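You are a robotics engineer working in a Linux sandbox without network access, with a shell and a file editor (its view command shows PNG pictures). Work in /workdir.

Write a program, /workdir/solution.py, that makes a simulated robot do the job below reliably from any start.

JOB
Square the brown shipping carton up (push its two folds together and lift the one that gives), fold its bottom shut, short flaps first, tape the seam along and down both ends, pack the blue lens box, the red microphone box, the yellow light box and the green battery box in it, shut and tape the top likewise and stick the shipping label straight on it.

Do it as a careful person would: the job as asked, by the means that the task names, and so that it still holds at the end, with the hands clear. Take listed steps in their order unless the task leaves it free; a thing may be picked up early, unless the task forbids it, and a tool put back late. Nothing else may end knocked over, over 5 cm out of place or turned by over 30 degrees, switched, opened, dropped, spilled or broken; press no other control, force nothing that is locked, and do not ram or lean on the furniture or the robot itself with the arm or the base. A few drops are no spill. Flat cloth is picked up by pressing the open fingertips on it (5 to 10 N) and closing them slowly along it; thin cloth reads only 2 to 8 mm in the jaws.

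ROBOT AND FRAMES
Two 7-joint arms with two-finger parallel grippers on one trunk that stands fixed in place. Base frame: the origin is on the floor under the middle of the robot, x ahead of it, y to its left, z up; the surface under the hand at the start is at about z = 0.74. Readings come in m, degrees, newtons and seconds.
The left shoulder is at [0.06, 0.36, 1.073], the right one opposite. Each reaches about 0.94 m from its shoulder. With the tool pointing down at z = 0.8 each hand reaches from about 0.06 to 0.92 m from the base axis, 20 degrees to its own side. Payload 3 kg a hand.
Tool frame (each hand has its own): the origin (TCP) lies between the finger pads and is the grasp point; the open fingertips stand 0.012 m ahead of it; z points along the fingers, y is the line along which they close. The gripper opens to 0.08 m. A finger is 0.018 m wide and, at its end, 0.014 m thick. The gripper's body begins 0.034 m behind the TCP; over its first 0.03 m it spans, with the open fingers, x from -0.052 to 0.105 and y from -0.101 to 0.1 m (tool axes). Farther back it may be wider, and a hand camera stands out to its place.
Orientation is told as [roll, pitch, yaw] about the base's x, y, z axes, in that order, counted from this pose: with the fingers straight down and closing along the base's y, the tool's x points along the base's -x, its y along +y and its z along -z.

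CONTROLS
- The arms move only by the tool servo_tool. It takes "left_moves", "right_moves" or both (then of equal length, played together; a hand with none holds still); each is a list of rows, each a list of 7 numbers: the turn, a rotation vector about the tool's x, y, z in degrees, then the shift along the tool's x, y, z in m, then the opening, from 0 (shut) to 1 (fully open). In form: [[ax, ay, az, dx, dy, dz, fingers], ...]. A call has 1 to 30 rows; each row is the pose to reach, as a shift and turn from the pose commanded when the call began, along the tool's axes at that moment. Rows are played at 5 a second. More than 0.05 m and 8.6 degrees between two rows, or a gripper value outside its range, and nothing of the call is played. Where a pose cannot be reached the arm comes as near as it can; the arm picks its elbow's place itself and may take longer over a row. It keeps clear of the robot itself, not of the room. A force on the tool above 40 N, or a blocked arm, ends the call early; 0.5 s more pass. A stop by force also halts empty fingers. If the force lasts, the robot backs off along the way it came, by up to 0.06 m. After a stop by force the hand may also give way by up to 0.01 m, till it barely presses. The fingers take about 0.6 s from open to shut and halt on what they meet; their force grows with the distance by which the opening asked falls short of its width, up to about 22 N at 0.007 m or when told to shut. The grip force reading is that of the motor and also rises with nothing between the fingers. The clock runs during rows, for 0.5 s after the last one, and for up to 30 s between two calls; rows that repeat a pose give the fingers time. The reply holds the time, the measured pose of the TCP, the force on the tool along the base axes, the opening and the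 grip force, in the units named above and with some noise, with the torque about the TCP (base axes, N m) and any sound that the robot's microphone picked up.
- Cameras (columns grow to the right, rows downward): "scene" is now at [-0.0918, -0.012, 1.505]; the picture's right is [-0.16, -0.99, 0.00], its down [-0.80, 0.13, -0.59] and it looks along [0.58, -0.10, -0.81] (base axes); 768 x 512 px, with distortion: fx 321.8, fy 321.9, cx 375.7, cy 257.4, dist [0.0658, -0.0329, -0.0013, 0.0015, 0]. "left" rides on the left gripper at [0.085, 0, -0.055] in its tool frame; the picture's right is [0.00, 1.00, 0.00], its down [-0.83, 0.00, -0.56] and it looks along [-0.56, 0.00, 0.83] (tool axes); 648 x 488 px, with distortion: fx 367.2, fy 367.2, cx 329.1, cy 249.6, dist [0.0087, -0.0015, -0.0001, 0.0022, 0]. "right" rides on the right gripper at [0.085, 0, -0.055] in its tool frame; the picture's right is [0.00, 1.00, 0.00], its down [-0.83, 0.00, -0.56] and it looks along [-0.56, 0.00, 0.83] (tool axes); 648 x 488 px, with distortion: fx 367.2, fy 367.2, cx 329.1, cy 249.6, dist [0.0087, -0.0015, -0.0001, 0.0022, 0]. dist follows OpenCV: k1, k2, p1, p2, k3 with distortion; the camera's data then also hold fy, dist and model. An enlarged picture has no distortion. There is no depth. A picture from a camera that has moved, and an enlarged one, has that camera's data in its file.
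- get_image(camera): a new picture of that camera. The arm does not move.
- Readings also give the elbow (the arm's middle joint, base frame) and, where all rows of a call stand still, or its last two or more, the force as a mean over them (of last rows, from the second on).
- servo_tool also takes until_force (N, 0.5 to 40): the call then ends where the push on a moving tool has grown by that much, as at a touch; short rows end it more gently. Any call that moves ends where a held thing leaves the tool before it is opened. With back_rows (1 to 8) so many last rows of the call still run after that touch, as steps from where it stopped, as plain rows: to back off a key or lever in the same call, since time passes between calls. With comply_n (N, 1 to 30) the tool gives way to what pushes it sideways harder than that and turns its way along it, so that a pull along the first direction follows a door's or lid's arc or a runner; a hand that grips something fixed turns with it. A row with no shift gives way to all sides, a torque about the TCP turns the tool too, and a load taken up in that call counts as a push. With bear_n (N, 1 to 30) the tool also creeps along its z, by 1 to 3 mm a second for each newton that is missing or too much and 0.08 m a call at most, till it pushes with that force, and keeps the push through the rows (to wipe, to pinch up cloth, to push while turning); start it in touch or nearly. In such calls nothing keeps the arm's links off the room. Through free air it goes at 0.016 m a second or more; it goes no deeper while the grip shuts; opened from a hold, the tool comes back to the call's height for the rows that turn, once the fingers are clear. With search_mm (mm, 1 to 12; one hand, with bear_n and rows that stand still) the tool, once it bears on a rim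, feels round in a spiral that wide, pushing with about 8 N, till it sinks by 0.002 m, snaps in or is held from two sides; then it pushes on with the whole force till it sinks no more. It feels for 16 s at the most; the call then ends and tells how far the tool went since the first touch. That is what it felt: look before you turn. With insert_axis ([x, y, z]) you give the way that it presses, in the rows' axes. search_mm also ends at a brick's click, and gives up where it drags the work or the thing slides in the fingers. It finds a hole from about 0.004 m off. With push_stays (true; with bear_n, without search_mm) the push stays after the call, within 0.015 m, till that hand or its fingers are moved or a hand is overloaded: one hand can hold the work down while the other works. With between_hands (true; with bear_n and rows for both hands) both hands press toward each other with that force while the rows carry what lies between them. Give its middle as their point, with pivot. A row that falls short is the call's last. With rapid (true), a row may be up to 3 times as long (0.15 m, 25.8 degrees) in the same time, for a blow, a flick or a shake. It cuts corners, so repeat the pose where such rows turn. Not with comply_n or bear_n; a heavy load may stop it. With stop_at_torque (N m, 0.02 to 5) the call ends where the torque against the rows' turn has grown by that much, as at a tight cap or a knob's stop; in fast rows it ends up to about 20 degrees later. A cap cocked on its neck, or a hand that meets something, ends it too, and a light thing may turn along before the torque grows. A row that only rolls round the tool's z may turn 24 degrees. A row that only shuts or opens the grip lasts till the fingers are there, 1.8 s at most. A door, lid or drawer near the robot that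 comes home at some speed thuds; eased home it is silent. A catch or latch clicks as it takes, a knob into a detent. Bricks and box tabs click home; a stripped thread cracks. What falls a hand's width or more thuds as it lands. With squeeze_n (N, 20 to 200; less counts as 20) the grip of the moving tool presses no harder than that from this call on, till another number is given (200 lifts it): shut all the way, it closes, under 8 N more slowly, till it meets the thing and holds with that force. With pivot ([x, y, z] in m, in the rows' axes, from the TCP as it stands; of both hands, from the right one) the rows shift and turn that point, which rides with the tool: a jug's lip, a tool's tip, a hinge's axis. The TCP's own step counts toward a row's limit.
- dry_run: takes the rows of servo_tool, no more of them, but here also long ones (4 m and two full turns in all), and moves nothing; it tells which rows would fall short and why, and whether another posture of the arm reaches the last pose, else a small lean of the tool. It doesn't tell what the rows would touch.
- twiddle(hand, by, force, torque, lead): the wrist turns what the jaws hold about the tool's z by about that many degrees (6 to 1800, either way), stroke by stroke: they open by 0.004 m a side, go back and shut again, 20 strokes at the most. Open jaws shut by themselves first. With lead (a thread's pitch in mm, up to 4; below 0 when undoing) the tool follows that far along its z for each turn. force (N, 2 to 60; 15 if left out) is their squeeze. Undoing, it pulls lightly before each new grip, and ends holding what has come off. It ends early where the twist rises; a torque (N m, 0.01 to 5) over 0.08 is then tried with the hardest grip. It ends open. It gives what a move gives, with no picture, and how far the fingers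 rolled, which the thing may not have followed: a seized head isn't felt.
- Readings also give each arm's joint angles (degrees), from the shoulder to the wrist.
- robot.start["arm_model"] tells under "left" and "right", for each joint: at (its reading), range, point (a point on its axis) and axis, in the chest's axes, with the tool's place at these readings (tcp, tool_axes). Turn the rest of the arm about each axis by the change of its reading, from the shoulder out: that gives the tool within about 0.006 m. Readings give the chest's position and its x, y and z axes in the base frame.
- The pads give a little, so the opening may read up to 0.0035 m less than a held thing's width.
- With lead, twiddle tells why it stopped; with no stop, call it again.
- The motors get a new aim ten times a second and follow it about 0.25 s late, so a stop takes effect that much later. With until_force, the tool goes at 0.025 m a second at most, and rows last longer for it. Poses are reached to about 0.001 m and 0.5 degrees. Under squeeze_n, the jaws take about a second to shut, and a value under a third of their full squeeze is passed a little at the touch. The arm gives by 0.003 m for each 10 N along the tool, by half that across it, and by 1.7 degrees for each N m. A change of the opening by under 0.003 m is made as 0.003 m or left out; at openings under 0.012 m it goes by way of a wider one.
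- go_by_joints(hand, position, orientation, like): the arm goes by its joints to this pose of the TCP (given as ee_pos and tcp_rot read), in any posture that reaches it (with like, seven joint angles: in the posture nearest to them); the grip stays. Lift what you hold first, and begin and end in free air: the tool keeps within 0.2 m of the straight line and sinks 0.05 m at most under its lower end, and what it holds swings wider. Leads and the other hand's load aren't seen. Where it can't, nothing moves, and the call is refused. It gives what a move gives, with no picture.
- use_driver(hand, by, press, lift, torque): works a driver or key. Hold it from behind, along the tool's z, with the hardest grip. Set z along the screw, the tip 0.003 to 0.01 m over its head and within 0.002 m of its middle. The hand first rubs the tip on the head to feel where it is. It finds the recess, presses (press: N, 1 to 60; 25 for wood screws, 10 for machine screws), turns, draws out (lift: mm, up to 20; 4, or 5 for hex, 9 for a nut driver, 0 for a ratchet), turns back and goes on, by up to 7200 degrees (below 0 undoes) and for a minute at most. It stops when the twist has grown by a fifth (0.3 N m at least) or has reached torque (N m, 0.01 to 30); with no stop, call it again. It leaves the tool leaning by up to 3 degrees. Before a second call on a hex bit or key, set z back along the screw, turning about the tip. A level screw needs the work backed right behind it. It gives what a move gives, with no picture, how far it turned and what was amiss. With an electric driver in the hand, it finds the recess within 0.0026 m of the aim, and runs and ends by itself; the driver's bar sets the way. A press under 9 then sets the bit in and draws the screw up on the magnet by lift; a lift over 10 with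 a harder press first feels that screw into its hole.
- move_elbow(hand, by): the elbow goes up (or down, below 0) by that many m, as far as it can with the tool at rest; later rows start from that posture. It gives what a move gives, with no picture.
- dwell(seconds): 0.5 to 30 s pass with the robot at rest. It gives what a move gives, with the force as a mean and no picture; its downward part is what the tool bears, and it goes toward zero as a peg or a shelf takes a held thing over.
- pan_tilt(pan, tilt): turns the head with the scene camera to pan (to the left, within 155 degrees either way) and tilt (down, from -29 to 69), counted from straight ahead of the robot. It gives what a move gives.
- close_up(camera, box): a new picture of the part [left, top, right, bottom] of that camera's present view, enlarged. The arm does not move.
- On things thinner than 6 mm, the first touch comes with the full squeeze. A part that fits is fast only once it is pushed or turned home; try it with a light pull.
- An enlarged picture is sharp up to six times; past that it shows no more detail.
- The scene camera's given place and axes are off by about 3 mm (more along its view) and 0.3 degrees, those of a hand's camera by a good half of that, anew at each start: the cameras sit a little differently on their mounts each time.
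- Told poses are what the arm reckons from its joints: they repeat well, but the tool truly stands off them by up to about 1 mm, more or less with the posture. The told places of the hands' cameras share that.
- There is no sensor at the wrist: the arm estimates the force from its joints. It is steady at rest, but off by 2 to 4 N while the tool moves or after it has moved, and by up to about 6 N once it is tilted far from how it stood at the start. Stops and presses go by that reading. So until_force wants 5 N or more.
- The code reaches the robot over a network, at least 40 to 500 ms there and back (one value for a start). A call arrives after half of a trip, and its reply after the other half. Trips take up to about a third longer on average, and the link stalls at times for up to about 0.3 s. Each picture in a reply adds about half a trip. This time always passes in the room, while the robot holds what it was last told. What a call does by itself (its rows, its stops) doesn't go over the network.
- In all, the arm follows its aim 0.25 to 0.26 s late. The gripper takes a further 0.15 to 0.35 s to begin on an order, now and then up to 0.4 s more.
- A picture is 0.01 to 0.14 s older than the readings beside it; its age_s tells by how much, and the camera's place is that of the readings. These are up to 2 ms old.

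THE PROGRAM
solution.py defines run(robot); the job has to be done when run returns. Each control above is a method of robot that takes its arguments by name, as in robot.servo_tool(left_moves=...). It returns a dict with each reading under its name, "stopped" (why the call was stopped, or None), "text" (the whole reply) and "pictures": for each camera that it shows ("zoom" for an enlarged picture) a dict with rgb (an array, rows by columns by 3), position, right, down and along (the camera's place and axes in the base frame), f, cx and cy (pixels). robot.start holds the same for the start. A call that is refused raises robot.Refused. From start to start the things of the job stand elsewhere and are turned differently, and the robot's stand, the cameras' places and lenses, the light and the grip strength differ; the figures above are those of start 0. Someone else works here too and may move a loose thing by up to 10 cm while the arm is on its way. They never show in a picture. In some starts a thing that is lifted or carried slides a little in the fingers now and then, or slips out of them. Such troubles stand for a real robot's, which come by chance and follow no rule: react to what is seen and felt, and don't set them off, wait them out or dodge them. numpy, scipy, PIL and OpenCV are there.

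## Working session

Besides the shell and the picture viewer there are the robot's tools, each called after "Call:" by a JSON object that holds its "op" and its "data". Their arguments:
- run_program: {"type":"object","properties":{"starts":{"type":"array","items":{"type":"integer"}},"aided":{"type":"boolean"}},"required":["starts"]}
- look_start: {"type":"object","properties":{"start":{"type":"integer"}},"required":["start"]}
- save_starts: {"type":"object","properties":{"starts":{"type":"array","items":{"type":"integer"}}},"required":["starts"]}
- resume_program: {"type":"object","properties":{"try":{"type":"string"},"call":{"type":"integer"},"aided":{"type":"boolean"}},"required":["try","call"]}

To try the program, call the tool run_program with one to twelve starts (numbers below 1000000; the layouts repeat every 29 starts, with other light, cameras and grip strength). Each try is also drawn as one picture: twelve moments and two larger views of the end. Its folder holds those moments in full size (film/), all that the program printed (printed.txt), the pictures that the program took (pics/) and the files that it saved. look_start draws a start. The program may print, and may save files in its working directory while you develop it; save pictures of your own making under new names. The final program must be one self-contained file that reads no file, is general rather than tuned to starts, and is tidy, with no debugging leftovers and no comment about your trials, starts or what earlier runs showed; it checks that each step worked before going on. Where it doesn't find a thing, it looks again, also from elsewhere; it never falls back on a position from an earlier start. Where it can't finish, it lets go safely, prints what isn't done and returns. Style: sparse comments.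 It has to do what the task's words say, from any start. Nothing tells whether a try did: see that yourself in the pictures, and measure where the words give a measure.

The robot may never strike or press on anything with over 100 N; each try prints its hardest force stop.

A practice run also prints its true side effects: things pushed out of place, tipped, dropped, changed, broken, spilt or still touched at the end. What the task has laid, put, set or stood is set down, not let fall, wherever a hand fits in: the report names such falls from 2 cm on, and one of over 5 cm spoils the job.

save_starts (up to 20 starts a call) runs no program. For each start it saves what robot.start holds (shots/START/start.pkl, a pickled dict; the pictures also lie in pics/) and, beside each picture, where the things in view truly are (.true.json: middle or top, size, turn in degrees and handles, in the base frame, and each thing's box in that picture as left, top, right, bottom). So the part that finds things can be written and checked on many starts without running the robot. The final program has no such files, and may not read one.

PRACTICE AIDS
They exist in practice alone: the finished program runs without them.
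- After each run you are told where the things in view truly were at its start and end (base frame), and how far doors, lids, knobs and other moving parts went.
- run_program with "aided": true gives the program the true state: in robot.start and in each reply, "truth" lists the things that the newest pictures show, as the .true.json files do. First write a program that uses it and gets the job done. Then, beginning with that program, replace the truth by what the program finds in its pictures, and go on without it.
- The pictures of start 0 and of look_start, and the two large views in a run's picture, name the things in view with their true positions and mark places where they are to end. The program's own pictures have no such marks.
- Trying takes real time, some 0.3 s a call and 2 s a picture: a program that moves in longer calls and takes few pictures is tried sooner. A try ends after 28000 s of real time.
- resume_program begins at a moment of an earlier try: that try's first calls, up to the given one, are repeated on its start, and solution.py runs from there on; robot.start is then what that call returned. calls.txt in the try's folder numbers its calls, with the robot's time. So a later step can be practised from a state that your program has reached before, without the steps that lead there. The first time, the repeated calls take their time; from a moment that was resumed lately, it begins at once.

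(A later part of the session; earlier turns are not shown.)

View /tmp/a.png

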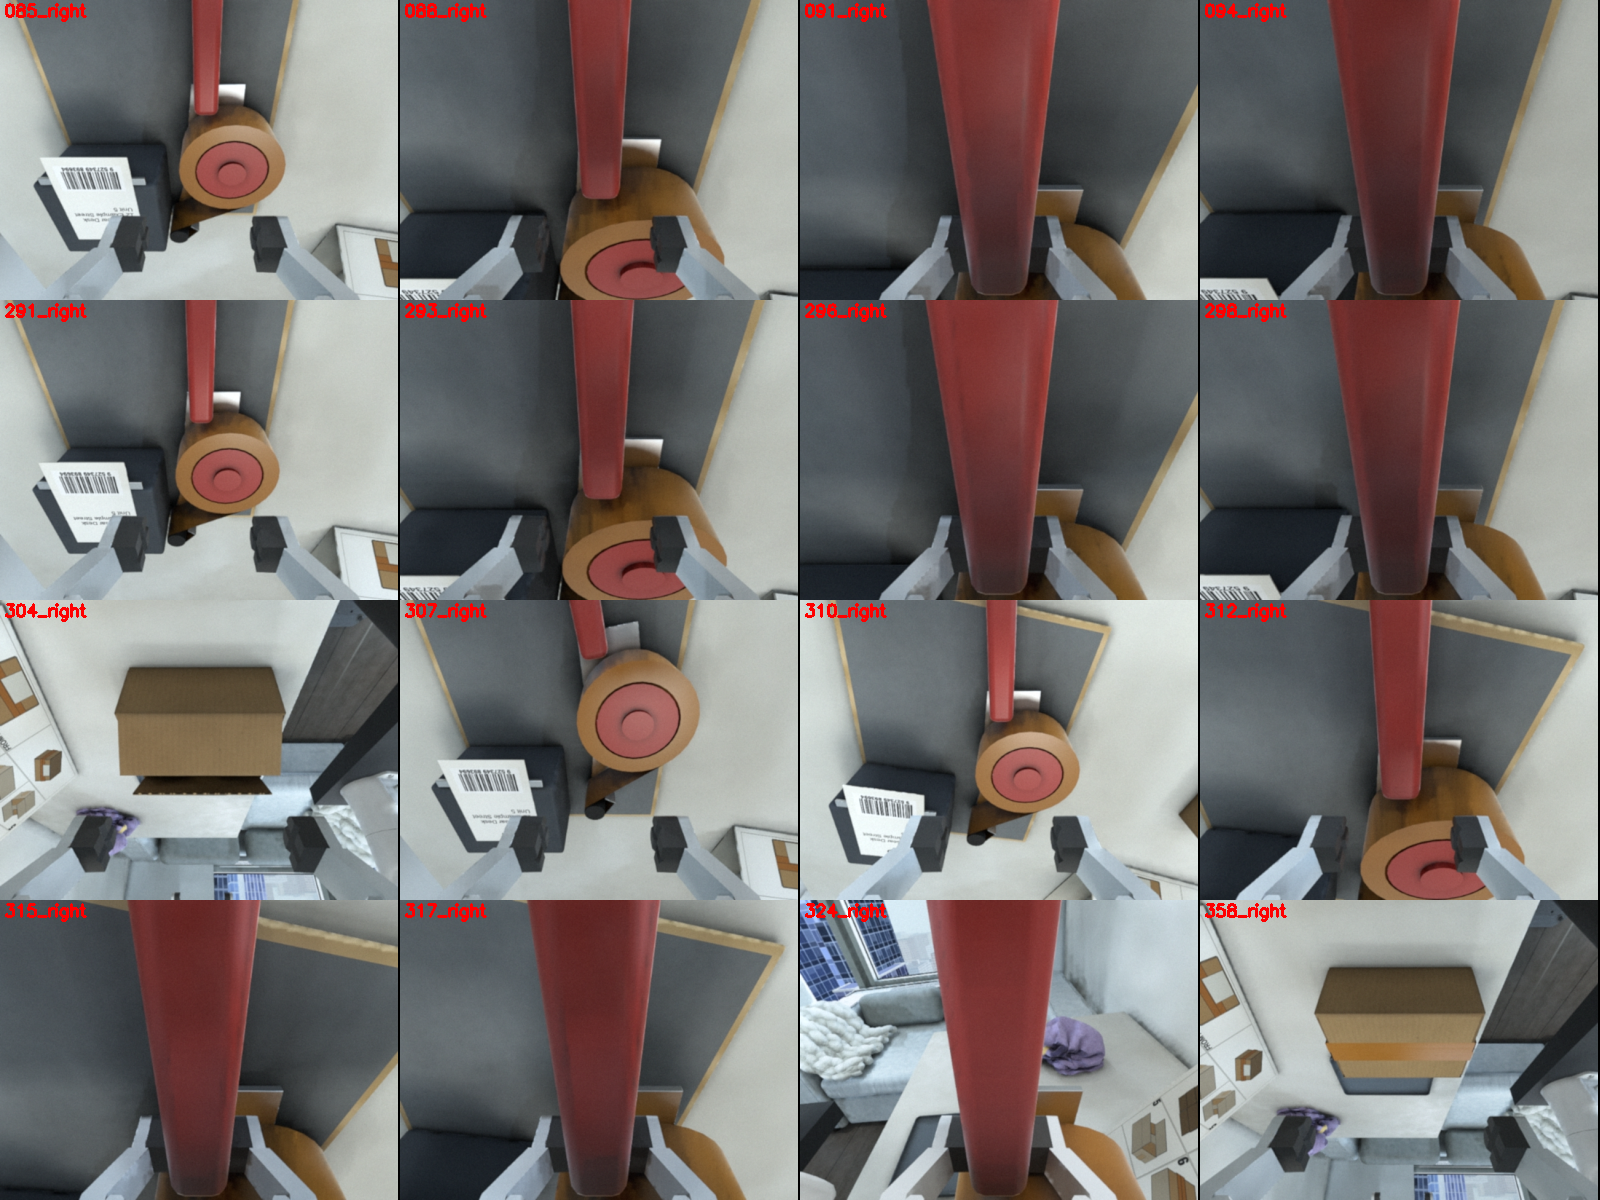

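View /tmp/b.png

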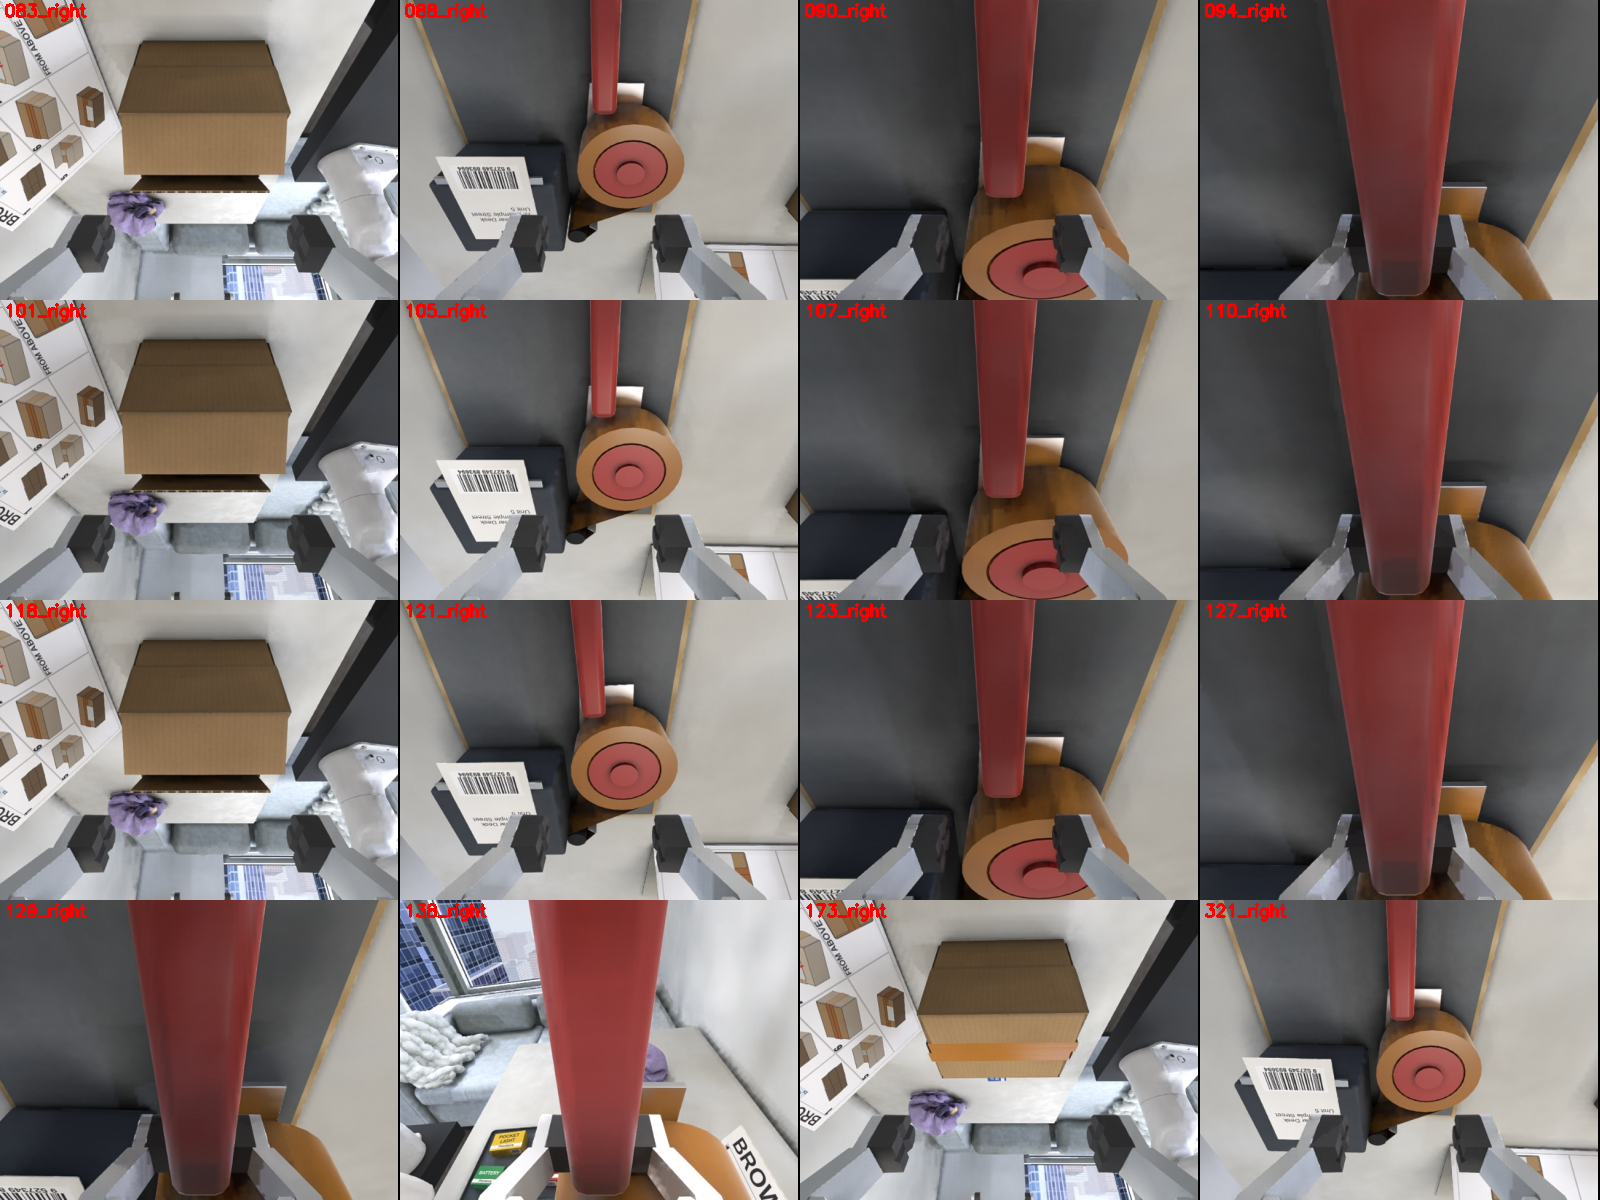

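```bash
cd /workdir && cat b.sh final.sh lg.sh && cat src/x_dbg.py | head -125 && sed -n 1,328p src/a_rig.py | grep -n "def \|class " 
```

```text
#!/bin/bash
# b.sh [extra files]: development build
cd /workdir; cat src/a_rig.py src/b_view.py $(ls src/c_*.py 2>/dev/null) src/d_job.py src/x_dbg.py "$@" > solution.py && python3 -m py_compile solution.py
#!/bin/bash
# final.sh: the tidy build
cd /workdir; python3 - <<'P'
parts=[open('src/%s.py'%n).read().strip('\n') for n in ('a_rig','b_view','d_job')]
s='\n\n\n'.join(parts)+'\n'
s=s.replace('        self.score = best[1]\n','')
open('solution.py','w').write(s)
P
python3 -m py_compile solution.py; python3 -m pyflakes solution.py 2>&1 | head; wc -l solution.py
#!/bin/bash
# lg.sh run from to [width]
awk -v a=${2:-0} -v b=${3:-9999} '/^#/{n=substr($1,2)+0} n>=a&&n<=b' runs/$1/log.txt | grep -v "${Q:-^   q}" | grep -v ' 0s \|> taken\|times; it has\|^carton\|^flat' | sed 's/ w80//g; s/ [bflr][bt]f=\(90\|89\|-41\)//g; s/ lw=8[89]//; s/\([^0-9]\)0\.\([0-9]\)/\1.\2/g; s/ (the readings are from.*//' | cut -c1-${4:-200}


# ---- development only
import json, sys
np.set_printoptions(precision=4, suppress=True, linewidth=200)
LOG = open('log.txt', 'w'); LOOKS = open('looks.jsonl', 'w'); TR = {}; LASTPIC = []
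def log(*a): print(*a, file=LOG, flush=True)
def short_name(n): return n.replace('brown shipping carton', 'C')
def summary(truth):
    out = []
    for t in truth:
        n = short_name(t['name'])
        if 'now' in t:
            if abs(t['now']) > 2.5 and n not in ('C back wall', 'C right wall'): out.append(''.join(w[0] for w in n.split()[1:]) + '=%.0f' % t['now'])
        elif 'centre' in t and 'yaw' in t:
            o = TR.get(n)
            if o is None or np.linalg.norm(np.subtract(o['centre'], t['centre'])) > 0.0025 or abs(o['yaw'] - t['yaw']) > 1.5 or abs(o['tilt'] - t['tilt']) > 1.5:
                out.append('%s%s y%.0f t%.0f' % (n.split()[-2 if 'box' in n else -1], t['centre'], t['yaw'], t['tilt']))
            else: continue
        TR[n] = t
    return ' '.join(sorted(out))
_take = Rig.take
def take(self, reply):
    r = _take(self, reply); self.reply = reply
    f = sys._getframe(1); names = []
    while f:
        if isinstance(f.f_locals.get('self'), Job): names.append('%s:%d' % (f.f_code.co_name, f.f_lineno))
        f = f.f_back
    s = '#%s %.0fs %s ' % (getattr(self.robot, '_n', '?'), reply.get('time', 0), names[0] if names else '')
    if 'pictures' in reply and reply['pictures']: LASTPIC.append((getattr(self.robot, '_n', 0), list(reply['pictures'])))
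    for a in self.arms:
        q = np.array(reply.get(a.name + '_joint angles', [0] * 7)); m = np.minimum(q - [-164, -99, -164, 6, -164, -33, -209], [164, 99, 164, 174, 164, 179, 119] - q)
        s += '%s%s F%s w%.0f %s' % (a.name[0].upper(), np.round(a.at, 3).tolist(), np.round(a.force).astype(int).tolist(), a.width * 1000, ('g%.0f ' % reply.get(a.name + '_gripper_force', 0) if 'pick' in s else '') + ('q%d!%d ' % (m.argmin() + 1, m.min()) if m.min() < 10 else ''))
    if not reply.get('pictures') or 'time' in reply:
        log(s.replace(', ', ','), summary(reply.get('truth') or []).replace(', ', ','))
        log('   q', *[np.round(reply[a.name + '_joint angles']).astype(int).tolist() + np.round(reply[a.name + '_elbow'], 2).tolist() for a in self.arms])
    else: summary(reply.get('truth') or [])
    for l in reply.get('text', '').split('\n'):
        if l.strip() and not l.startswith(('left_', 'right_', 'time', 'chest', 'head', 'left joints', 'right joints', 'truth', 'stops so far')) and not reply.get('pictures'): log('   >', l[:260])
    return r
Rig.take = take
def T(rig, name):
    for t in rig.reply.get('truth') or []:
        if short_name(t['name']) == name: return t
    return TR.get(name)
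RIG = []
def true_of(m, guess):
    rig = RIG[0]
    if m is FLAT:
        t = T(rig, 'C'); y = t['yaw'] + 90; return Spot(level(t['centre'], TABLE) - 0.08 * heading(y + 90), y)
    if m is GUN:
        t = T(rig, 'red tape gun'); y = t['yaw']; return Spot(level(t['centre'], GUN_HEIGHT) - 0.0285 * heading(y) - 0.0176 * heading(y + 90), y)
    if m is LABEL:
        t = T(rig, 'shipping label'); return Spot(vec(*t['centre']), t['yaw'] + 90)
    if m is CARTON:
        t = T(rig, 'C'); w = T(rig, 'C back wall'); return Spot(level((vec(*t['centre']) + vec(*w['centre'])) / 2, guess.at[2]), guess.yaw + wrapped(t['yaw'] - guess.yaw, 180))
    t = T(rig, m.name); return Spot(vec(*t['centre']), wrapped(t['yaw'], 90))
def js(s): return None if s is None else {k: (np.asarray(v).tolist()) for k, v in s.__dict__.items()}
_find = Model.find
def find(self, views, guess, *a):
    r = _find(self, views, guess, *a)
    try: t = true_of(self, guess)
    except Exception: t = None
    print(json.dumps({'kind': self.name, 'guess': js(guess), 'found': js(r), 'true': js(t), 'score': self.score, 'pics': [v.n for v in views]}), file=LOOKS, flush=True)
    log('   SEE %s %.2f' % (self.name, self.score), 'NONE' if r is None else 'from guess %s err %s %s' % (Spot.since(r, guess).round(), t and Spot.since(r, t).round(1), (np.round(r.flaps), round(float(r.shear), 1)) if self is CARTON else 'ON SIDE' if isinstance(r, Lying) and r.size[1] < r.size[2] else ''))
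    return r
Model.find = find
_vinit = View.__init__
def vinit(self, p): _vinit(self, p); self.n = LASTPIC[-1] if LASTPIC else None
View.__init__ = vinit
_taped = tape_cover
def tape_cover(*a): r = _taped(*a); log('   TAPE', np.round(r, 2)); return r
_packed = is_packed
def is_packed(*a): r = _packed(*a); log('   PACKED', a[2].colour, r); return r
_finit = Failed.__init__
def finit(self, *a): _finit(self, *a); log('   FAILED', *a); print('failed:', *a)
Failed.__init__ = finit

CAM_AT, CAM_ALONG = vec(0.085, 0, -0.055), unit(vec(-0.562, 0, 0.827))
def view_pose(target, along, dist, y):
    along = unit(along); y = unit(np.asarray(y, float) - np.dot(y, along) * along)
    R = axes(along, y) @ axes(CAM_ALONG, vec(0, 1, 0)).T
    return np.asarray(target) - along * dist - R @ CAM_AT, R
def swing(rig, arm, p, R, like=None):
    rpy = Rotation.from_matrix(R @ DOWN_POSE).as_euler("xyz", degrees=True)
    rig.take(rig.robot.go_by_joints(hand=arm.name, position=[float(v) for v in p], orientation=[float(v) for v in rpy], **({} if like is None else {"like": [float(v) for v in like]}))); arm.sync()

import pickle, copy
STATES = {}; JOB = []
_jinit = Job.__init__
def jinit(self, robot): JOB.append(self); _jinit(self, robot); RIG.append(self.rig)
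Job.__init__ = jinit
def dump(rig):
    if not JOB: return
    st = {k: (type(v).__name__, v.__dict__) if isinstance(v, Spot) else {n: s.__dict__ for n, s in v.items()} if k == 'goods' else v for k, v in JOB[0].__dict__.items() if isinstance(v, (Spot, float)) or k == 'goods'}
    with open('states.pkl', 'ab') as f: pickle.dump((getattr(rig.robot, '_n', 0), [(a.p, a.R, a.g) for a in rig.arms], st), f)
_play = Rig.play
def play(self, *a): dump(self); return _play(self, *a)
Rig.play = play
def restore(robot, name, n, first=None):
    """state after log line #n"""
    job = Job(robot); f = open('/workdir/runs/%s/states.pkl' % name, 'rb')
    while True:
        k, arms, st = pickle.load(f)
        if k >= n: break
    for cam in ('left', 'right'):
        g = '/workdir/runs/%s/pics/000_%s' % (first or name, cam); d = json.load(open(g + '.json')); d['rgb'] = cv2.imread(g + '.png')[..., ::-1].copy(); job.rig.mounts[cam] = mount_error(View(d))
    for a, (p, R, g) in zip(job.arms, arms): a.p, a.R, a.g = p, R, g
    for k, v in st.items():
        setattr(job, k, {n: Lying(**{'size': [i.size for i in ITEMS if i.name == n][0], **d}) for n, d in v.items()} if k == 'goods' else globals()[v[0]](**v[1]) if isinstance(v, tuple) else v)
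    return job

_run = run
def run(robot):
    try: _run(robot)
    finally:
        if QUIET: robot.pan_tilt(pan=150, tilt=-25); robot.get_image(camera='scene')
QUIET = True

_hm = handle_widths
def handle_widths(v):
    m = _hm(v); log('   GUN', m); return m
30:class Failed(Exception):
34:def check(condition, otherwise):
39:def vec(*a):
43:def unit(v):
47:def sin(deg):
51:def cos(deg):
55:def heading(deg):
59:def wrapped(deg, period=360.0):
63:def level(p, z):
67:def turn(axis, deg):
71:def rotvec(R):
75:def axes(z, y):
79:def leaning(out, tilt, camera=None):
85:def raised(poses, dz):
90:class Spot:
96:    def ahead(self):
100:    def left(self):
103:    def apart(self, other):
106:    def toward(self, other, part):
109:    def since(self, other):
113:    def changed(self, by):
118:class Box(Spot):
126:    def since(self, other):
129:    def changed(self, by):
134:class Lying(Spot):
140:class Item:
150:    def grip(self, spot):
162:class Arm:
165:    def __init__(self, name, side, start):
170:    def read(self, reply):
177:    def sync(self):
180:    def forward(self, joints):
191:    def posture(self, twist):
207:class Rig:
210:    def __init__(self, robot):
220:    def take(self, reply):
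226:    def move(self, paths, speed=0.2, spin=40.0, hold=0, slack=0.006, may_stop=False, **options):
250:    def between(a, b, part):
254:    def play(self, rows, slack, options):
273:    def both(self, *poses, **options):
276:    def go(self, arm, *path, **options):
279:    def grip(self, arm, opening):
282:    def ready(self, *poses, twist=0.0, **options):
297:    def bear(self, poses, force):
309:    def hears(self, sound):
312:    def picture(self, camera):
317:    def calibrate(self):
321:    def head_view(self, point, radius):
```

```bash
cd /workdir && sed -n 160,328p src/a_rig.py && sed -n 293,342p src/d_job.py && ./b.sh
```

```text
class Arm:
    """An arm's readings (at, rot, force, width) and its commanded pose (p, R, g)."""

    def __init__(self, name, side, start):
        self.name, self.side = name, side
        self.model = {key: np.array(value, float) for key, value in start["arm_model"][name].items()}
        self.chest, self.chest_axes = np.array(start["chest position"]), np.array(start["chest axes"]).T

    def read(self, reply):
        self.at = np.array(reply[self.name + "_ee_pos"], float)
        self.rot = Rotation.from_euler("xyz", reply[self.name + "_tcp_rot"], degrees=True).as_matrix() @ DOWN_POSE
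        self.force = np.array(reply[self.name + "_wrist_force"], float)
        self.width = float(reply[self.name + "_gripper_width"])
        self.joints = np.array(reply[self.name + "_joint angles"], float)

    def sync(self):
        self.p, self.R = self.at.copy(), self.rot.copy()

    def forward(self, joints):
        """The tool's place and axes at these joint angles, and its Jacobian."""
        R, t, points, spins = self.chest_axes, self.chest, [], []
        for point, axis, change in zip(self.model["point"], self.model["axis"], joints - self.model["at"]):
            points.append(R @ point + t)
            spins.append(R @ unit(axis))
            R = R @ turn(axis, change)
            t = points[-1] - R @ point
        at = R @ self.model["tcp"] + t
        return at, R @ self.model["tool_axes"].T, np.hstack([np.cross(spins, at - np.array(points)), spins]).T

    def posture(self, twist):
        """Joint angles for the commanded pose with the upper arm twisted so far and the wrist bent, or None."""
        now, free = self.joints, [0, 1, 3, 4, 5, 6]
        for roll in (now[4], 90, -90):
            q = vec(wrapped(now[0] + now[2] - twist), now[1] * cos(now[2] - twist), twist, now[3], roll, max(30, now[5]), now[6] + now[4] - roll)
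            for _ in range(50):
                q = np.clip(q, *(self.model["range"] + (2, -2)).T)
                at, rot, J = self.forward(q)
                error, J = np.concatenate([self.p - at, np.radians(rotvec(self.R @ rot.T))]), J[:, free]
                if np.linalg.norm(error) < 5e-4 and q[5] > 0:
                    return q
                step = J.T @ np.linalg.solve(J @ J.T + 1e-5 * np.eye(6), error)
                q[free] += np.degrees(step) * 0.3 / max(0.3, np.abs(step).max())
        return None


class Rig:
    """Both arms, moved through waypoints in the base frame."""

    def __init__(self, robot):
        self.robot = robot
        self.left, self.right = self.arms = Arm("left", 1, robot.start), Arm("right", -1, robot.start)
        self.heard = []
        self.mounts = {}
        self.take(robot.start)
        for arm in self.arms:
            arm.sync()
            arm.g = min(1.0, arm.width / 0.08)

    def take(self, reply):
        if "left_ee_pos" in reply:
            for arm in self.arms:
                arm.read(reply)
        return reply

    def move(self, paths, speed=0.2, spin=40.0, hold=0, slack=0.006, may_stop=False, **options):
        """Play waypoints (place, axes, opening; None keeps) for one or both arms."""
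        now = {arm: (arm.p, arm.R, arm.g) for arm in paths}
        rows = []
        for i in range(max(map(len, paths.values()))):
            goal, steps = {}, 1
            for arm, path in paths.items():
                point = (tuple(path[i] if i < len(path) else ()) + (None,) * 3)[:3]
                p, R, _ = goal[arm] = tuple(old if new is None else new for new, old in zip(point, now[arm]))
                seconds = max(np.linalg.norm(p - now[arm][0]) / speed, np.linalg.norm(rotvec(R @ now[arm][1].T)) / spin)
                steps = max(steps, math.ceil(5 * seconds - 1e-6))
            rows += [{arm: self.between(now[arm], goal[arm], k / steps) for arm in paths} for k in range(1, steps + 1)]
            now = goal
        rows += [now] * hold
        size = math.ceil(len(rows) / math.ceil(len(rows) / 30))
        for first in range(0, len(rows), size):
            why = self.play(rows[first:first + size], slack, options)
            if why and not may_stop:
                raise Failed(why)
            if why:
                return why
        return None

    @staticmethod
    def between(a, b, part):
        spin = Rotation.from_matrix(b[1] @ a[1].T).as_rotvec()
        return a[0] + (b[0] - a[0]) * part, Rotation.from_rotvec(spin * part).as_matrix() @ a[1], b[2]

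    def play(self, rows, slack, options):
        moves = {}
        for arm in rows[0]:
            moves[arm.name + "_moves"] = [[round(float(v), 5) for v in (*rotvec(arm.R.T @ R), *(arm.R.T @ (p - arm.p)), g)]
                                          for p, R, g in (row[arm] for row in rows)]
        try:
            reply = self.take(self.robot.servo_tool(**moves, **options))
        except self.robot.Refused as why:
            raise Failed(why) from why
        self.heard += [line for line in reply["text"].split("\n") if line.startswith("heard")]
        why = reply["stopped"]
        for arm, pose in rows[-1].items():
            arm.p, arm.R, arm.g = pose
            if reply["stopped"] or arm.name + " hand out of reach" in reply["text"]:
                arm.sync()
                if np.linalg.norm(arm.p - pose[0]) > slack:
                    why = why or "the %s hand could not reach its goal" % arm.name
        return why

    def both(self, *poses, **options):
        return self.move({arm: [pose[arm] for pose in poses] for arm in poses[0]}, **options)

    def go(self, arm, *path, **options):
        return self.move({arm: list(path)}, **options)

    def grip(self, arm, opening):
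        self.go(arm, (None, None, min(1.0, opening / 0.08)), hold=4)

    def ready(self, *poses, twist=0.0, **options):
        """Go through free air, then bring each elbow up (twist 0) or outward for the work that follows."""
        self.both(*poses, hold=1, slack=0.05, **options)
        for arm, pose in poses[-1].items():
            short = np.linalg.norm(pose[0] - arm.at) > 0.003
            if short or abs(arm.joints[2] - twist) > 15 or arm.joints[5] < 0:
                arm.p, arm.R = pose[:2]
                like = arm.posture(twist)
                angles = Rotation.from_matrix(arm.R @ DOWN_POSE).as_euler("xyz", degrees=True)
                with suppress(self.robot.Refused):
                    if like is not None:
                        self.take(self.robot.go_by_joints(hand=arm.name, position=arm.p.tolist(), orientation=angles.tolist(), like=like.tolist()))
                if np.linalg.norm(arm.p - arm.at) > 0.003:
                    arm.sync()

    def bear(self, poses, force):
        """Come down on something, and on until the hands press with about that force."""
        free = {arm: arm.force[2] for arm in poses}
        self.both(raised(poses, 0.01), speed=0.06)
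        self.both(poses, speed=0.015, hold=1)
        for last in (False, False, False, False, True):
            missing = {arm: force - arm.force[2] + free[arm] for arm in poses}
            if last or max(map(abs, missing.values())) < 3:
                break
            self.both({arm: (arm.p - np.clip(0.0004 * lack, -0.004, 0.003) * UP,) for arm, lack in missing.items()}, speed=0.015, hold=1)
        check(max(missing.values()) < 0.6 * force, "there is nothing under the hand")

    def hears(self, sound):
        return any(sound in line for line in self.heard)

    def picture(self, camera):
        view = View(self.take(self.robot.get_image(camera=camera))["pictures"][camera])
        view.at += view.R @ self.mounts.get(camera, np.zeros(3))
        return view

    def calibrate(self):
        self.mounts = {}
        self.mounts = {arm.name: mount_error(self.picture(arm.name)) for arm in self.arms}

    def head_view(self, point, radius):
        """Turn the head to a point and take a close-up of what lies round it."""
        x, y, z = point - HEAD
        self.take(self.robot.pan_tilt(pan=math.degrees(math.atan2(y, x)), tilt=min(69.0, math.degrees(math.atan2(-z, math.hypot(x, y))))))
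        frame = [int(round(v)) for v in self.picture("scene").frame(point, radius)]
        return View(self.take(self.robot.close_up(camera="scene", box=frame))["pictures"]["zoom"])


        way = [short(*a) for a in ((10, 0.055), (30, 0.055), (50, 0.055), (70, 0.052), (90, 0.045), (103, 0.04), (112, 0.036))]
        rig.both(*way, speed=0.06, hold=1)
        rig.both(way[4], way[3], short(45, 0.06), raised(short(30, 0.06), 0.08), speed=0.15)
        hold = pressing(box.at + 0.04 * box.left - 0.006 * UP, leaning(box.left, 8))
        rig.both(halfway, {left: (hold[0] + 0.1 * UP, hold[1]), right: self.above(box, box.at[2] + 0.16, 30)[right]})
        rig.go(left, hold, speed=0.05, hold=2)
        fold_long(right)
        rig.go(left, (hold[0] + 0.09 * UP + 0.02 * box.left,), speed=0.12)
        fold_long(left)
        rig.both(*[self.long_flaps(box, angle, 0.055, 40) for angle in (72, 89)], speed=0.06, hold=2)
        self.leave_flaps(box)

    # Carrying

    def clasp(self, spot, z, push, tilt, roll=0):
        """The open fingertips of both hands on the long walls."""
        poses = {}
        for arm in self.arms:
            out, Q = arm.side * spot.left, turn(spot.left, roll)
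            R, flat = Q @ leaning(out, tilt), Q @ leaning(out, 90)
            edge = vec(0.009 if tilt > 90 else -0.009, 0, 0)
            wall = level(spot.at, z) + out * (WIDTH / 2 + CARD - push)
            poses[arm] = (wall + flat @ edge - R @ (edge + vec(0, 0, TIP)), R, 1.0)
        return poses

    def take_by_walls(self, box, z, tilt):
        self.rig.ready(raised(self.clasp(box, z, -0.04, tilt), 0.13))
        self.rig.both(self.clasp(box, z, -0.03, tilt), self.clasp(box, z, -0.01, tilt), speed=0.12)
        free = self.squeeze(box)
        self.rig.both(self.clasp(box, z, 0.005, tilt), speed=0.02, hold=2)
        check(self.squeeze(box) - free > 4, "the hands missed the carton")

    def carry_to(self, place):
        rig, box, tilt = self.rig, self.box, 28
        z, lift = box.at[2] - 0.042, 0.015 if box.at[2] == HIGH_RIM else 0.001
        self.take_by_walls(box, z, tilt)
        with self.carrying():
            rig.both(*[self.clasp(box.toward(place, k / 4), z + lift, 0.005, tilt) for k in range(5)], speed=0.07, spin=15)
        rig.both(self.clasp(place, z, 0.005, tilt), speed=0.012, hold=1, may_stop=True)
        rig.both(self.clasp(place, z, -0.01, tilt), speed=0.04)
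        rig.both(self.clasp(place, z + 0.03, -0.03, tilt), self.clasp(place, z + 0.15, -0.05, tilt))
        self.look(replace(box, at=place.at, yaw=place.yaw))

    def turn_over(self):
        rig, box = self.rig, self.box
        place = Spot(self.on_bench(min(0.535 - self.bench.at[1] / 4, self.work_place(LOW_RIM).at[0]), LOW_RIM), 0.0)
        if box.at[2] == HIGH_RIM:
            self.take_by_walls(box, HIGH_RIM - 0.054, 50)
            z = TABLE + 0.057
            with self.carrying():
```

Call:
{"op": "run_program", "data": {"starts": [322,323], "aided": true}}

```text
start 322: the program ran to its end; ended at 615 s after 322 calls; force stops 0; side effects: none; picture: runs/081_start322/film.png
truly, at the start (base frame, m): brown shipping carton middle [0.591, 0.013, 0.742], turned -89.0 degrees; blue lens box middle [0.676, 0.331, 0.766], turned -86.0 degrees; brown shipping carton inside top [0.547, 0.012, 0.823], turned -89.0 degrees; red microphone box middle [0.649, 0.243, 0.76], turned -2.0 degrees; yellow light box middle [0.543, 0.334, 0.759], turned 3.0 degrees; green battery box middle [0.525, 0.244, 0.758], turned -5.0 degrees; shipping label middle [0.662, -0.453, 0.825], turned -90.0 degrees; shallow goods tray middle [0.597, 0.29, 0.747], turned -90.0 degrees; brown shipping carton back bottom flap middle [0.502, -0.148, 0.751], turned to 0.0 degrees (shut 90.0, open 0.0); brown shipping carton back wall middle [0.593, -0.147, 0.751], turned to 178.0 degrees (shut 90.0, open 0.0); brown shipping carton back top flap middle [0.684, -0.146, 0.751], turned to 0.0 degrees (shut 90.0, open 0.0); brown shipping carton front bottom flap middle [0.5, 0.012, 0.742], turned to 0.0 degrees (shut 90.0, open 0.0); brown shipping carton left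 bottom flap middle [0.504, 0.042, 0.748], turned to 0.0 degrees (shut 90.0, open 0.0); brown shipping carton left wall middle [0.591, 0.043, 0.748], turned to 2.0 degrees (shut 90.0, open 0.0); red tape gun middle [0.602, -0.328, 0.779], turned 0.0 degrees; brown shipping carton front top flap middle [0.683, 0.014, 0.742], turned to 0.0 degrees (shut 90.0, open 0.0)
truly, at the end (base frame, m): brown shipping carton middle [0.548, 0.121, 0.792], turned -1.0 degrees; blue lens box middle [0.476, 0.052, 0.769], turned 177.0 degrees; brown shipping carton inside top [0.546, 0.039, 0.748], turned -1.0 degrees; red microphone box middle [0.554, 0.037, 0.759], turned -91.0 degrees; yellow light box middle [0.552, 0.069, 0.79], turned -91.0 degrees; green battery box middle [0.549, -0.001, 0.789], turned -1.0 degrees; shipping label middle [0.52, 0.0, 0.845], turned -91.0 degrees; brown shipping carton back top flap middle [0.549, -0.002, 0.843], turned to 90.1 degrees (shut 90.0, open 0.0); brown shipping carton front top flap middle [0.547, 0.08, 0.843], turned to 90.2 degrees (shut 90.0, open 0.0); brown shipping carton back wall middle [0.548, -0.043, 0.792], turned to 91.2 degrees (shut 90.0, open 0.0); brown shipping carton right top flap middle [0.619, 0.037, 0.839], turned to 89.9 degrees (shut 90.0, open 0.0); brown shipping carton left top flap middle [0.477, 0.041, 0.839], turned to 89.9 degrees (shut 90.0, open 0.0); shallow goods tray middle [0.597, 0.29, 0.747], turned -90.0 degrees; red tape gun middle [0.608, -0.329, 0.779], turned 0.0 degrees; brown shipping carton right wall middle [0.66, 0.037, 0.792], turned to 88.8 degrees (shut 90.0, open 0.0); brown shipping carton back bottom flap middle [0.549, -0.002, 0.742], turned to 90.0 degrees (shut 90.0, open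 0.0)
truly, parts that move: brown shipping carton back bottom flap turns from 90 (shut) to 0 (open) degrees: 0 at the start, 0 to 90.3 on the way, 90 at the end; brown shipping carton back wall turns from 90 (shut) to 0 (open) degrees: 178 at the start, 45 to 178 on the way, 91.2 at the end; brown shipping carton back top flap turns from 90 (shut) to 0 (open) degrees: 0 at the start, -83.1 to 90.3 on the way, 90.1 at the end; brown shipping carton front bottom flap turns from 90 (shut) to 0 (open) degrees: 0 at the start, 0 to 90.3 on the way, 90 at the end; brown shipping carton left bottom flap turns from 90 (shut) to 0 (open) degrees: 0 at the start, 0 to 172 on the way, 89.7 at the end; brown shipping carton left wall turns from 90 (shut) to 0 (open) degrees: 2 at the start, 2 to 135 on the way, 88.8 at the end; brown shipping carton front top flap turns from 90 (shut) to 0 (open) degrees: 0 at the start, -83.5 to 90.3 on the way, 90.2 at the end; brown shipping carton right wall turns from 90 (shut) to 0 (open) degrees: 2 at the start, 2 to 135 on the way, 88.8 at the end
The carton is packed, taped and labelled.

start 323: the program ran to its end; ended at 729 s after 334 calls; force stops 0; side effects: none; picture: runs/081_start323/film.png
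truly, at the start (base frame, m): brown shipping carton middle [0.462, 0.079, 0.742], turned -87.0 degrees; blue lens box middle [0.516, 0.378, 0.766], turned -86.0 degrees; brown shipping carton inside top [0.417, 0.077, 0.823], turned -87.0 degrees; red microphone box middle [0.49, 0.29, 0.76], turned -2.0 degrees; yellow light box middle [0.383, 0.38, 0.759], turned 3.0 degrees; green battery box middle [0.366, 0.29, 0.758], turned -5.0 degrees; shipping label middle [0.505, -0.406, 0.825], turned -90.0 degrees; brown shipping carton back wall middle [0.47, -0.08, 0.751], turned to 178.0 degrees (shut 90.0, open 0.0); brown shipping carton back top flap middle [0.561, -0.076, 0.751], turned to 0.0 degrees (shut 90.0, open 0.0); brown shipping carton back bottom flap middle [0.379, -0.085, 0.751], turned to 0.0 degrees (shut 90.0, open 0.0); shallow goods tray middle [0.438, 0.336, 0.747], turned -90.0 degrees; brown shipping carton left wall middle [0.46, 0.11, 0.748], turned to 2.0 degrees (shut 90.0, open 0.0); brown shipping carton front top flap middle [0.553, 0.084, 0.742], turned to 0.0 degrees (shut 90.0, open 0.0); brown shipping carton left top flap middle [0.548, 0.114, 0.748], turned to 0.0 degrees (shut 90.0, open 0.0); brown shipping carton front bottom flap middle [0.371, 0.075, 0.742], turned to 0.0 degrees (shut 90.0, open 0.0); red tape gun middle [0.445, -0.282, 0.779], turned 0.0 degrees
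truly, at the end (base frame, m): brown shipping carton middle [0.466, 0.152, 0.792], turned 0.0 degrees; blue lens box middle [0.397, 0.082, 0.769], turned 175.0 degrees; brown shipping carton inside top [0.465, 0.07, 0.748], turned 0.0 degrees; red microphone box middle [0.474, 0.068, 0.759], turned -90.0 degrees; yellow light box middle [0.472, 0.099, 0.79], turned -90.0 degrees; green battery box middle [0.47, 0.031, 0.789], turned 0.0 degrees; shipping label middle [0.441, 0.031, 0.845], turned -91.0 degrees; brown shipping carton back top flap middle [0.468, 0.029, 0.843], turned to 90.1 degrees (shut 90.0, open 0.0); brown shipping carton front top flap middle [0.466, 0.111, 0.843], turned to 90.2 degrees (shut 90.0, open 0.0); brown shipping carton back wall middle [0.468, -0.012, 0.792], turned to 91.3 degrees (shut 90.0, open 0.0); brown shipping carton right top flap middle [0.538, 0.069, 0.839], turned to 89.9 degrees (shut 90.0, open 0.0); brown shipping carton left top flap middle [0.396, 0.071, 0.839], turned to 89.9 degrees (shut 90.0, open 0.0); shallow goods tray middle [0.438, 0.336, 0.747], turned -90.0 degrees; red tape gun middle [0.447, -0.284, 0.779], turned 0.0 degrees; brown shipping carton right wall middle [0.579, 0.069, 0.792], turned to 88.7 degrees (shut 90.0, open 0.0); brown shipping carton back bottom flap middle [0.468, 0.029, 0.742], turned to 90.0 degrees (shut 90.0, open 0.0)
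truly, parts that move: brown shipping carton back wall turns from 90 (shut) to 0 (open) degrees: 178 at the start, 45 to 178 on the way, 91.3 at the end; brown shipping carton back top flap turns from 90 (shut) to 0 (open) degrees: 0 at the start, -83.5 to 90.3 on the way, 90.1 at the end; brown shipping carton back bottom flap turns from 90 (shut) to 0 (open) degrees: 0 at the start, 0 to 90.4 on the way, 90 at the end; brown shipping carton left wall turns from 90 (shut) to 0 (open) degrees: 2 at the start, 2 to 135 on the way, 88.7 at the end; brown shipping carton front top flap turns from 90 (shut) to 0 (open) degrees: 0 at the start, -83.4 to 90.3 on the way, 90.2 at the end; brown shipping carton left top flap turns from 90 (shut) to 0 (open) degrees: 0 at the start, 0 to 110.8 on the way, 89.9 at the end; brown shipping carton front bottom flap turns from 90 (shut) to 0 (open) degrees: 0 at the start, 0 to 90.4 on the way, 90 at the end; brown shipping carton right wall turns from 90 (shut) to 0 (open) degrees: 2 at the start, 2 to 135 on the way, 88.7 at the end
The carton is packed, taped and labelled.
```

```bash
cd /workdir && ./final.sh; grep -n "FAILED\|left the\|leaves\|slip" runs/081_start32{2,3}/log.txt | cut -c1-260; grep -n "tape:\|pick:\|put_back\|GUN\|play:\|grip" runs/081_start323/log.txt | grep -v "^.*   q" | sed 's/ w80//g' | cut -c1-200 | head -40
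```

```text
python3.13: No module named pyflakes
1236 solution.py
118:#70 140s tape:1004 L[0.497,0.251,1.112] F[1,0,-3] R[0.419,-0.301,1.112] F[-1,1,1] w48  bbf=44 fbf=44 lbf=95 lw=88 rbf=93
128:#76 149s pick:981 L[0.496,0.252,1.112] F[0,0,-2] g0 R[0.417,-0.3,0.779] F[0,0,3] w48 g0  bbf=44 fbf=44 lbf=95 rbf=93
130:#77 152s pick:982 L[0.496,0.252,1.112] F[0,0,-2] g0 R[0.417,-0.3,0.779] F[0,0,3] w22 g37  bbf=44 fbf=44 lbf=95 rbf=93
132:   GUN [204. 158.]
133:#79 154s tape:1010 L[0.496,0.252,1.112] F[1,1,-1] R[0.416,-0.3,0.828] F[0,0,-4] w22  bbf=44 fbf=44 gun[0.444,-0.283,0.828] y0 t0 lbf=95 rbf=93
135:   GUN [203. 157.]
136:#81 160s tape:1013 L[0.496,0.252,1.112] F[0,0,-2] R[0.417,-0.3,1.079] F[0,0,-5] w22  bbf=44 fbf=44 gun[0.445,-0.283,1.079] y0 t0 lbf=95 lw=88 rbf=93
148:   GUN [202. 157.]
196:#107 228s draw_tape:1045 L[0.497,0.251,1.113] F[1,-1,-1] R[0.319,0.061,1.154] F[-2,0,-3] w22  bbf=90 fbf=90 lbf=95 lw=88 rbf=93
198:#108 230s draw_tape:1046 L[0.497,0.251,1.112] F[0,0,-1] R[0.529,0.06,1.187] F[-3,1,-2] w22  bbf=90 fbf=90 gun[0.546,0.06,1.157] y93 t90 lbf=95 lw=88 rbf=93
200:#109 237s put_back:989 L[0.497,0.251,1.112] F[-1,0,-1] R[0.416,-0.299,0.819] F[-3,-2,-2] w22  bbf=90 fbf=90 gun[0.445,-0.282,0.818] y0 t1 lbf=95 rbf=93
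202:#110 240s put_back:990 L[0.497,0.251,1.112] F[-1,0,-1] R[0.417,-0.3,0.779] F[-2,0,0] w22  bbf=90 fbf=90 gun[0.446,-0.283,0.779] y0 t0 lbf=95 rbf=93
204:#111 242s put_back:991 L[0.497,0.251,1.112] F[-1,0,-1] R[0.417,-0.3,0.779] F[0,1,1] w48  bbf=90 fbf=90 lbf=95 rbf=93
206:#112 244s put_back:992 L[0.497,0.251,1.112] F[0,0,-2] R[0.417,-0.299,0.979] F[-2,-1,0] w48  bbf=90 fbf=90 lbf=95 lw=88 rbf=93
211:#116 252s inspect_tape:1031 L[0.609,0.063,1.032] F[1,0,0] R[0.496,-0.13,1.112] F[-1,-2,2]  bbf=90 fbf=90 lbf=95 leaflet[0.792,-0.007,0.873] y-91 t0 lw=88 rbf=93
213:#118 256s inspect_tape:1033 L[0.497,0.251,1.112] F[2,0,0] R[0.496,-0.13,1.112] F[0,0,1]  bbf=90 fbf=90 lbf=95 lw=88 rbf=93
216:#119 259s inspect_tape:1031 L[0.497,0.25,1.112] F[2,0,-1] R[0.389,0.06,1.033] F[0,-2,3]  bbf=90 fbf=90 lbf=95 lw=88 rbf=93
218:#121 263s inspect_tape:1033 L[0.497,0.251,1.112] F[2,1,-1] R[0.495,-0.13,1.112] F[-1,0,2]  bbf=90 fbf=90 lbf=95 lw=88 rbf=93
274:#152 327s pick:981 L[0.515,0.377,0.788] F[2,1,0] w74 g0 R[0.462,-0.32,1.063] F[-1,0,3] g0  btf=-42 fbf=90 ftf=-42
276:#153 329s pick:982 L[0.515,0.377,0.788] F[2,1,0] w58 g37 R[0.462,-0.32,1.063] F[-1,0,3] g0  btf=-42 fbf=90 ftf=-42
315:#174 367s pick:981 L[0.46,0.285,0.776] F[1,2,-1] w60 g0 R[0.462,-0.32,1.063] F[0,1,1] g0  btf=-42 fbf=90 ftf=-42 lbf=90 lw=88 rbf=90
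317:#175 369s pick:982 L[0.46,0.285,0.776] F[1,2,-1] w44 g37 R[0.462,-0.32,1.063] F[0,1,1] g0  btf=-42 fbf=90 ftf=-42 lbf=90 lw=88 rbf=90
345:#190 400s pick:981 L[0.382,0.38,0.774] F[2,1,-2] w68 g0 R[0.462,-0.32,1.063] F[-2,1,1] g0  btf=-42 fbf=90 ftf=-42 lbf=90
347:#191 403s pick:982 L[0.382,0.38,0.774] F[2,1,-2] w52 g37 R[0.462,-0.32,1.063] F[-2,1,1] g0  btf=-42 fbf=90 ftf=-42 lbf=90
379:#208 435s pick:981 L[0.366,0.29,0.772] F[1,0,-1] g0 q4!6 R[0.462,-0.32,1.063] F[-1,-1,2] g0  btf=-42 fbf=90 ftf=-42 lbf=90 lw=88
381:#209 437s pick:982 L[0.366,0.29,0.772] F[1,0,-1] w66 g37 q4!6 R[0.462,-0.32,1.063] F[-1,-1,2] g0  btf=-42 fbf=90 ftf=-42 lbf=90 lw=88
461:#254 531s tape:1004 L[0.47,0.261,1.033] F[1,0,-1] R[0.416,-0.3,1.033] F[1,2,2] w48  btf=44 ftf=43 ltf=88 rtf=88
471:#260 540s pick:981 L[0.47,0.261,1.033] F[0,-1,-2] g0 R[0.418,-0.3,0.779] F[-2,1,1] w48 g0  btf=44 ftf=43 ltf=88 rtf=88
473:#261 542s pick:982 L[0.47,0.261,1.033] F[0,-1,-2] g0 R[0.418,-0.3,0.779] F[-2,0,1] w22 g37  btf=44 ftf=43 ltf=88 rtf=88
475:   GUN [203. 157.]
476:#263 544s tape:1010 L[0.47,0.261,1.033] F[1,-1,-2] R[0.418,-0.301,0.829] F[-1,0,-4] w22  btf=44 ftf=43 gun[0.446,-0.284,0.829] y0 t0 ltf=88 rtf=88
478:   GUN [202.  155.5]
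479:#265 550s tape:1013 L[0.47,0.261,1.033] F[1,-1,-1] R[0.418,-0.301,1.079] F[-2,1,-3] w22  btf=44 fbf=90 ftf=43 gun[0.447,-0.284,1.079] y0 t0 ltf=88 lw=89 rtf=88
491:   GUN [201. 155.]
537:#290 618s draw_tape:1045 L[0.47,0.261,1.033] F[0,1,0] R[0.292,0.07,1.075] F[-1,0,-3] w22  btf=90 fbf=90 ftf=90 ltf=90 lw=89 rtf=90
539:#291 621s draw_tape:1046 L[0.47,0.261,1.033] F[1,1,0] R[0.501,0.072,1.108] F[-1,-1,-4] w22  btf=90 ftf=90 gun[0.518,0.071,1.078] y125 t90 ltf=90 lw=89 rtf=90
541:#292 628s put_back:989 L[0.47,0.261,1.033] F[1,0,-1] R[0.418,-0.301,0.818] F[-3,0,-2] w22  btf=90 ftf=90 gun[0.447,-0.284,0.815] y0 t6 ltf=90 rtf=90
543:#293 631s put_back:990 L[0.47,0.261,1.033] F[1,0,-1] R[0.419,-0.301,0.78] F[0,-1,4] w22  btf=90 ftf=90 gun[0.448,-0.284,0.78] y0 t1 ltf=90 rtf=90
545:#294 633s put_back:991 L[0.47,0.261,1.033] F[1,0,-1] R[0.419,-0.301,0.78] F[0,0,2] w48  btf=90 ftf=90 ltf=90 rtf=90
547:#295 635s put_back:992 L[0.47,0.261,1.033] F[2,0,-1] R[0.418,-0.301,0.979] F[-1,0,0] w48  btf=90 ftf=90 ltf=90 rtf=90
```

```bash
cd /workdir && sed -n 66,104p runs/080_start323/calls.txt | tr '\n' ';'; echo; ls runs/080_start323/pics | sed -n 30,75p | tr '\n' ' '; echo; ls runs/080_start323/pics/*.png | wc -l; grep -c "get_image\|close_up" runs/080_start323/calls.txt; sed -n 246,272p runs/080_start322/calls.txt | tr '\n' ';'; grep -n "def handle_widths" -A16 src/b_view.py
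```

```text
66 134.2 s servo_tool;67 136.2 s servo_tool;68 137.8 s go_by_joints;69 138.1 s get_image;70 139.9 s servo_tool;71 140.2 s get_image;72 143.7 s servo_tool;73 145.9 s servo_tool;74 146.2 s get_image;75 148.1 s servo_tool;76 151.0 s servo_tool;77 152.9 s servo_tool;78 156.3 s servo_tool;79 156.7 s get_image;80 157.1 s get_image;81 160.9 s servo_tool;82 162.9 s servo_tool;83 163.2 s get_image;84 165.0 s servo_tool;85 165.3 s get_image;86 168.8 s servo_tool;87 171.2 s servo_tool;88 171.6 s get_image;89 173.5 s servo_tool;90 176.4 s servo_tool;91 178.6 s servo_tool;92 182.0 s servo_tool;93 182.4 s get_image;94 182.9 s get_image;95 186.8 s servo_tool;96 188.8 s servo_tool;97 189.1 s get_image;98 191.0 s servo_tool;99 191.2 s get_image;100 194.8 s servo_tool;101 197.1 s servo_tool;102 197.4 s get_image;103 199.4 s servo_tool;104 199.8 s get_image;
060_left.png 061_right.json 061_right.png 068_left.json 068_left.png 069_right.json 069_right.png 082_left.json 082_left.png 083_right.json 083_right.png 088_right.json 088_right.png 090_right.json 090_right.png 094_right.json 094_right.png 100_left.json 100_left.png 101_right.json 101_right.png 105_right.json 105_right.png 107_right.json 107_right.png 110_right.json 110_right.png 117_left.json 117_left.png 118_right.json 118_right.png 121_right.json 121_right.png 123_right.json 123_right.png 127_right.json 127_right.png 129_right.json 129_right.png 138_right.json 138_right.png 172_left.json 172_left.png 173_right.json 173_right.png 175_left.json 
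74
71
246 456.0 s servo_tool;247 456.0 s get_image;248 456.1 s get_image;249 459.5 s servo_tool;250 460.9 s servo_tool;251 460.9 s get_image;252 462.4 s servo_tool;253 462.4 s get_image;254 465.5 s servo_tool;255 467.5 s servo_tool;256 467.5 s get_image;257 469.2 s servo_tool;258 469.3 s get_image;259 471.2 s servo_tool;260 473.2 s servo_tool;261 475.1 s servo_tool;262 478.3 s servo_tool;263 478.4 s get_image;264 478.5 s get_image;265 481.8 s servo_tool;266 483.1 s servo_tool;267 483.2 s get_image;268 484.8 s servo_tool;269 484.9 s get_image;270 486.3 s servo_tool;271 486.4 s get_image;272 489.4 s servo_tool;290:def handle_widths(view):
291-    """How wide the held tape gun's handle looks, near the camera and near the fingers."""
292-    middle = round(view.centre[0])
293-    return np.median((view.tint("red")[:320, middle - 130:middle + 130] > 0.5).sum(1).reshape(2, -1), 1)
```

```bash
cd /workdir && cat > solution.py <<'E'
def run(robot):
    s = robot.start
    print({k: s[k] for k in s if k.startswith('right_')}, s.get('stopped'))
    print(s['text'][-900:])
    r = robot.get_image(camera='right')
    print([ (t['name'], t.get('centre'), t.get('yaw'), t.get('tilt')) for t in r.get('truth') or [] if 'gun' in t['name']])
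E
```

```text
(no output)
```

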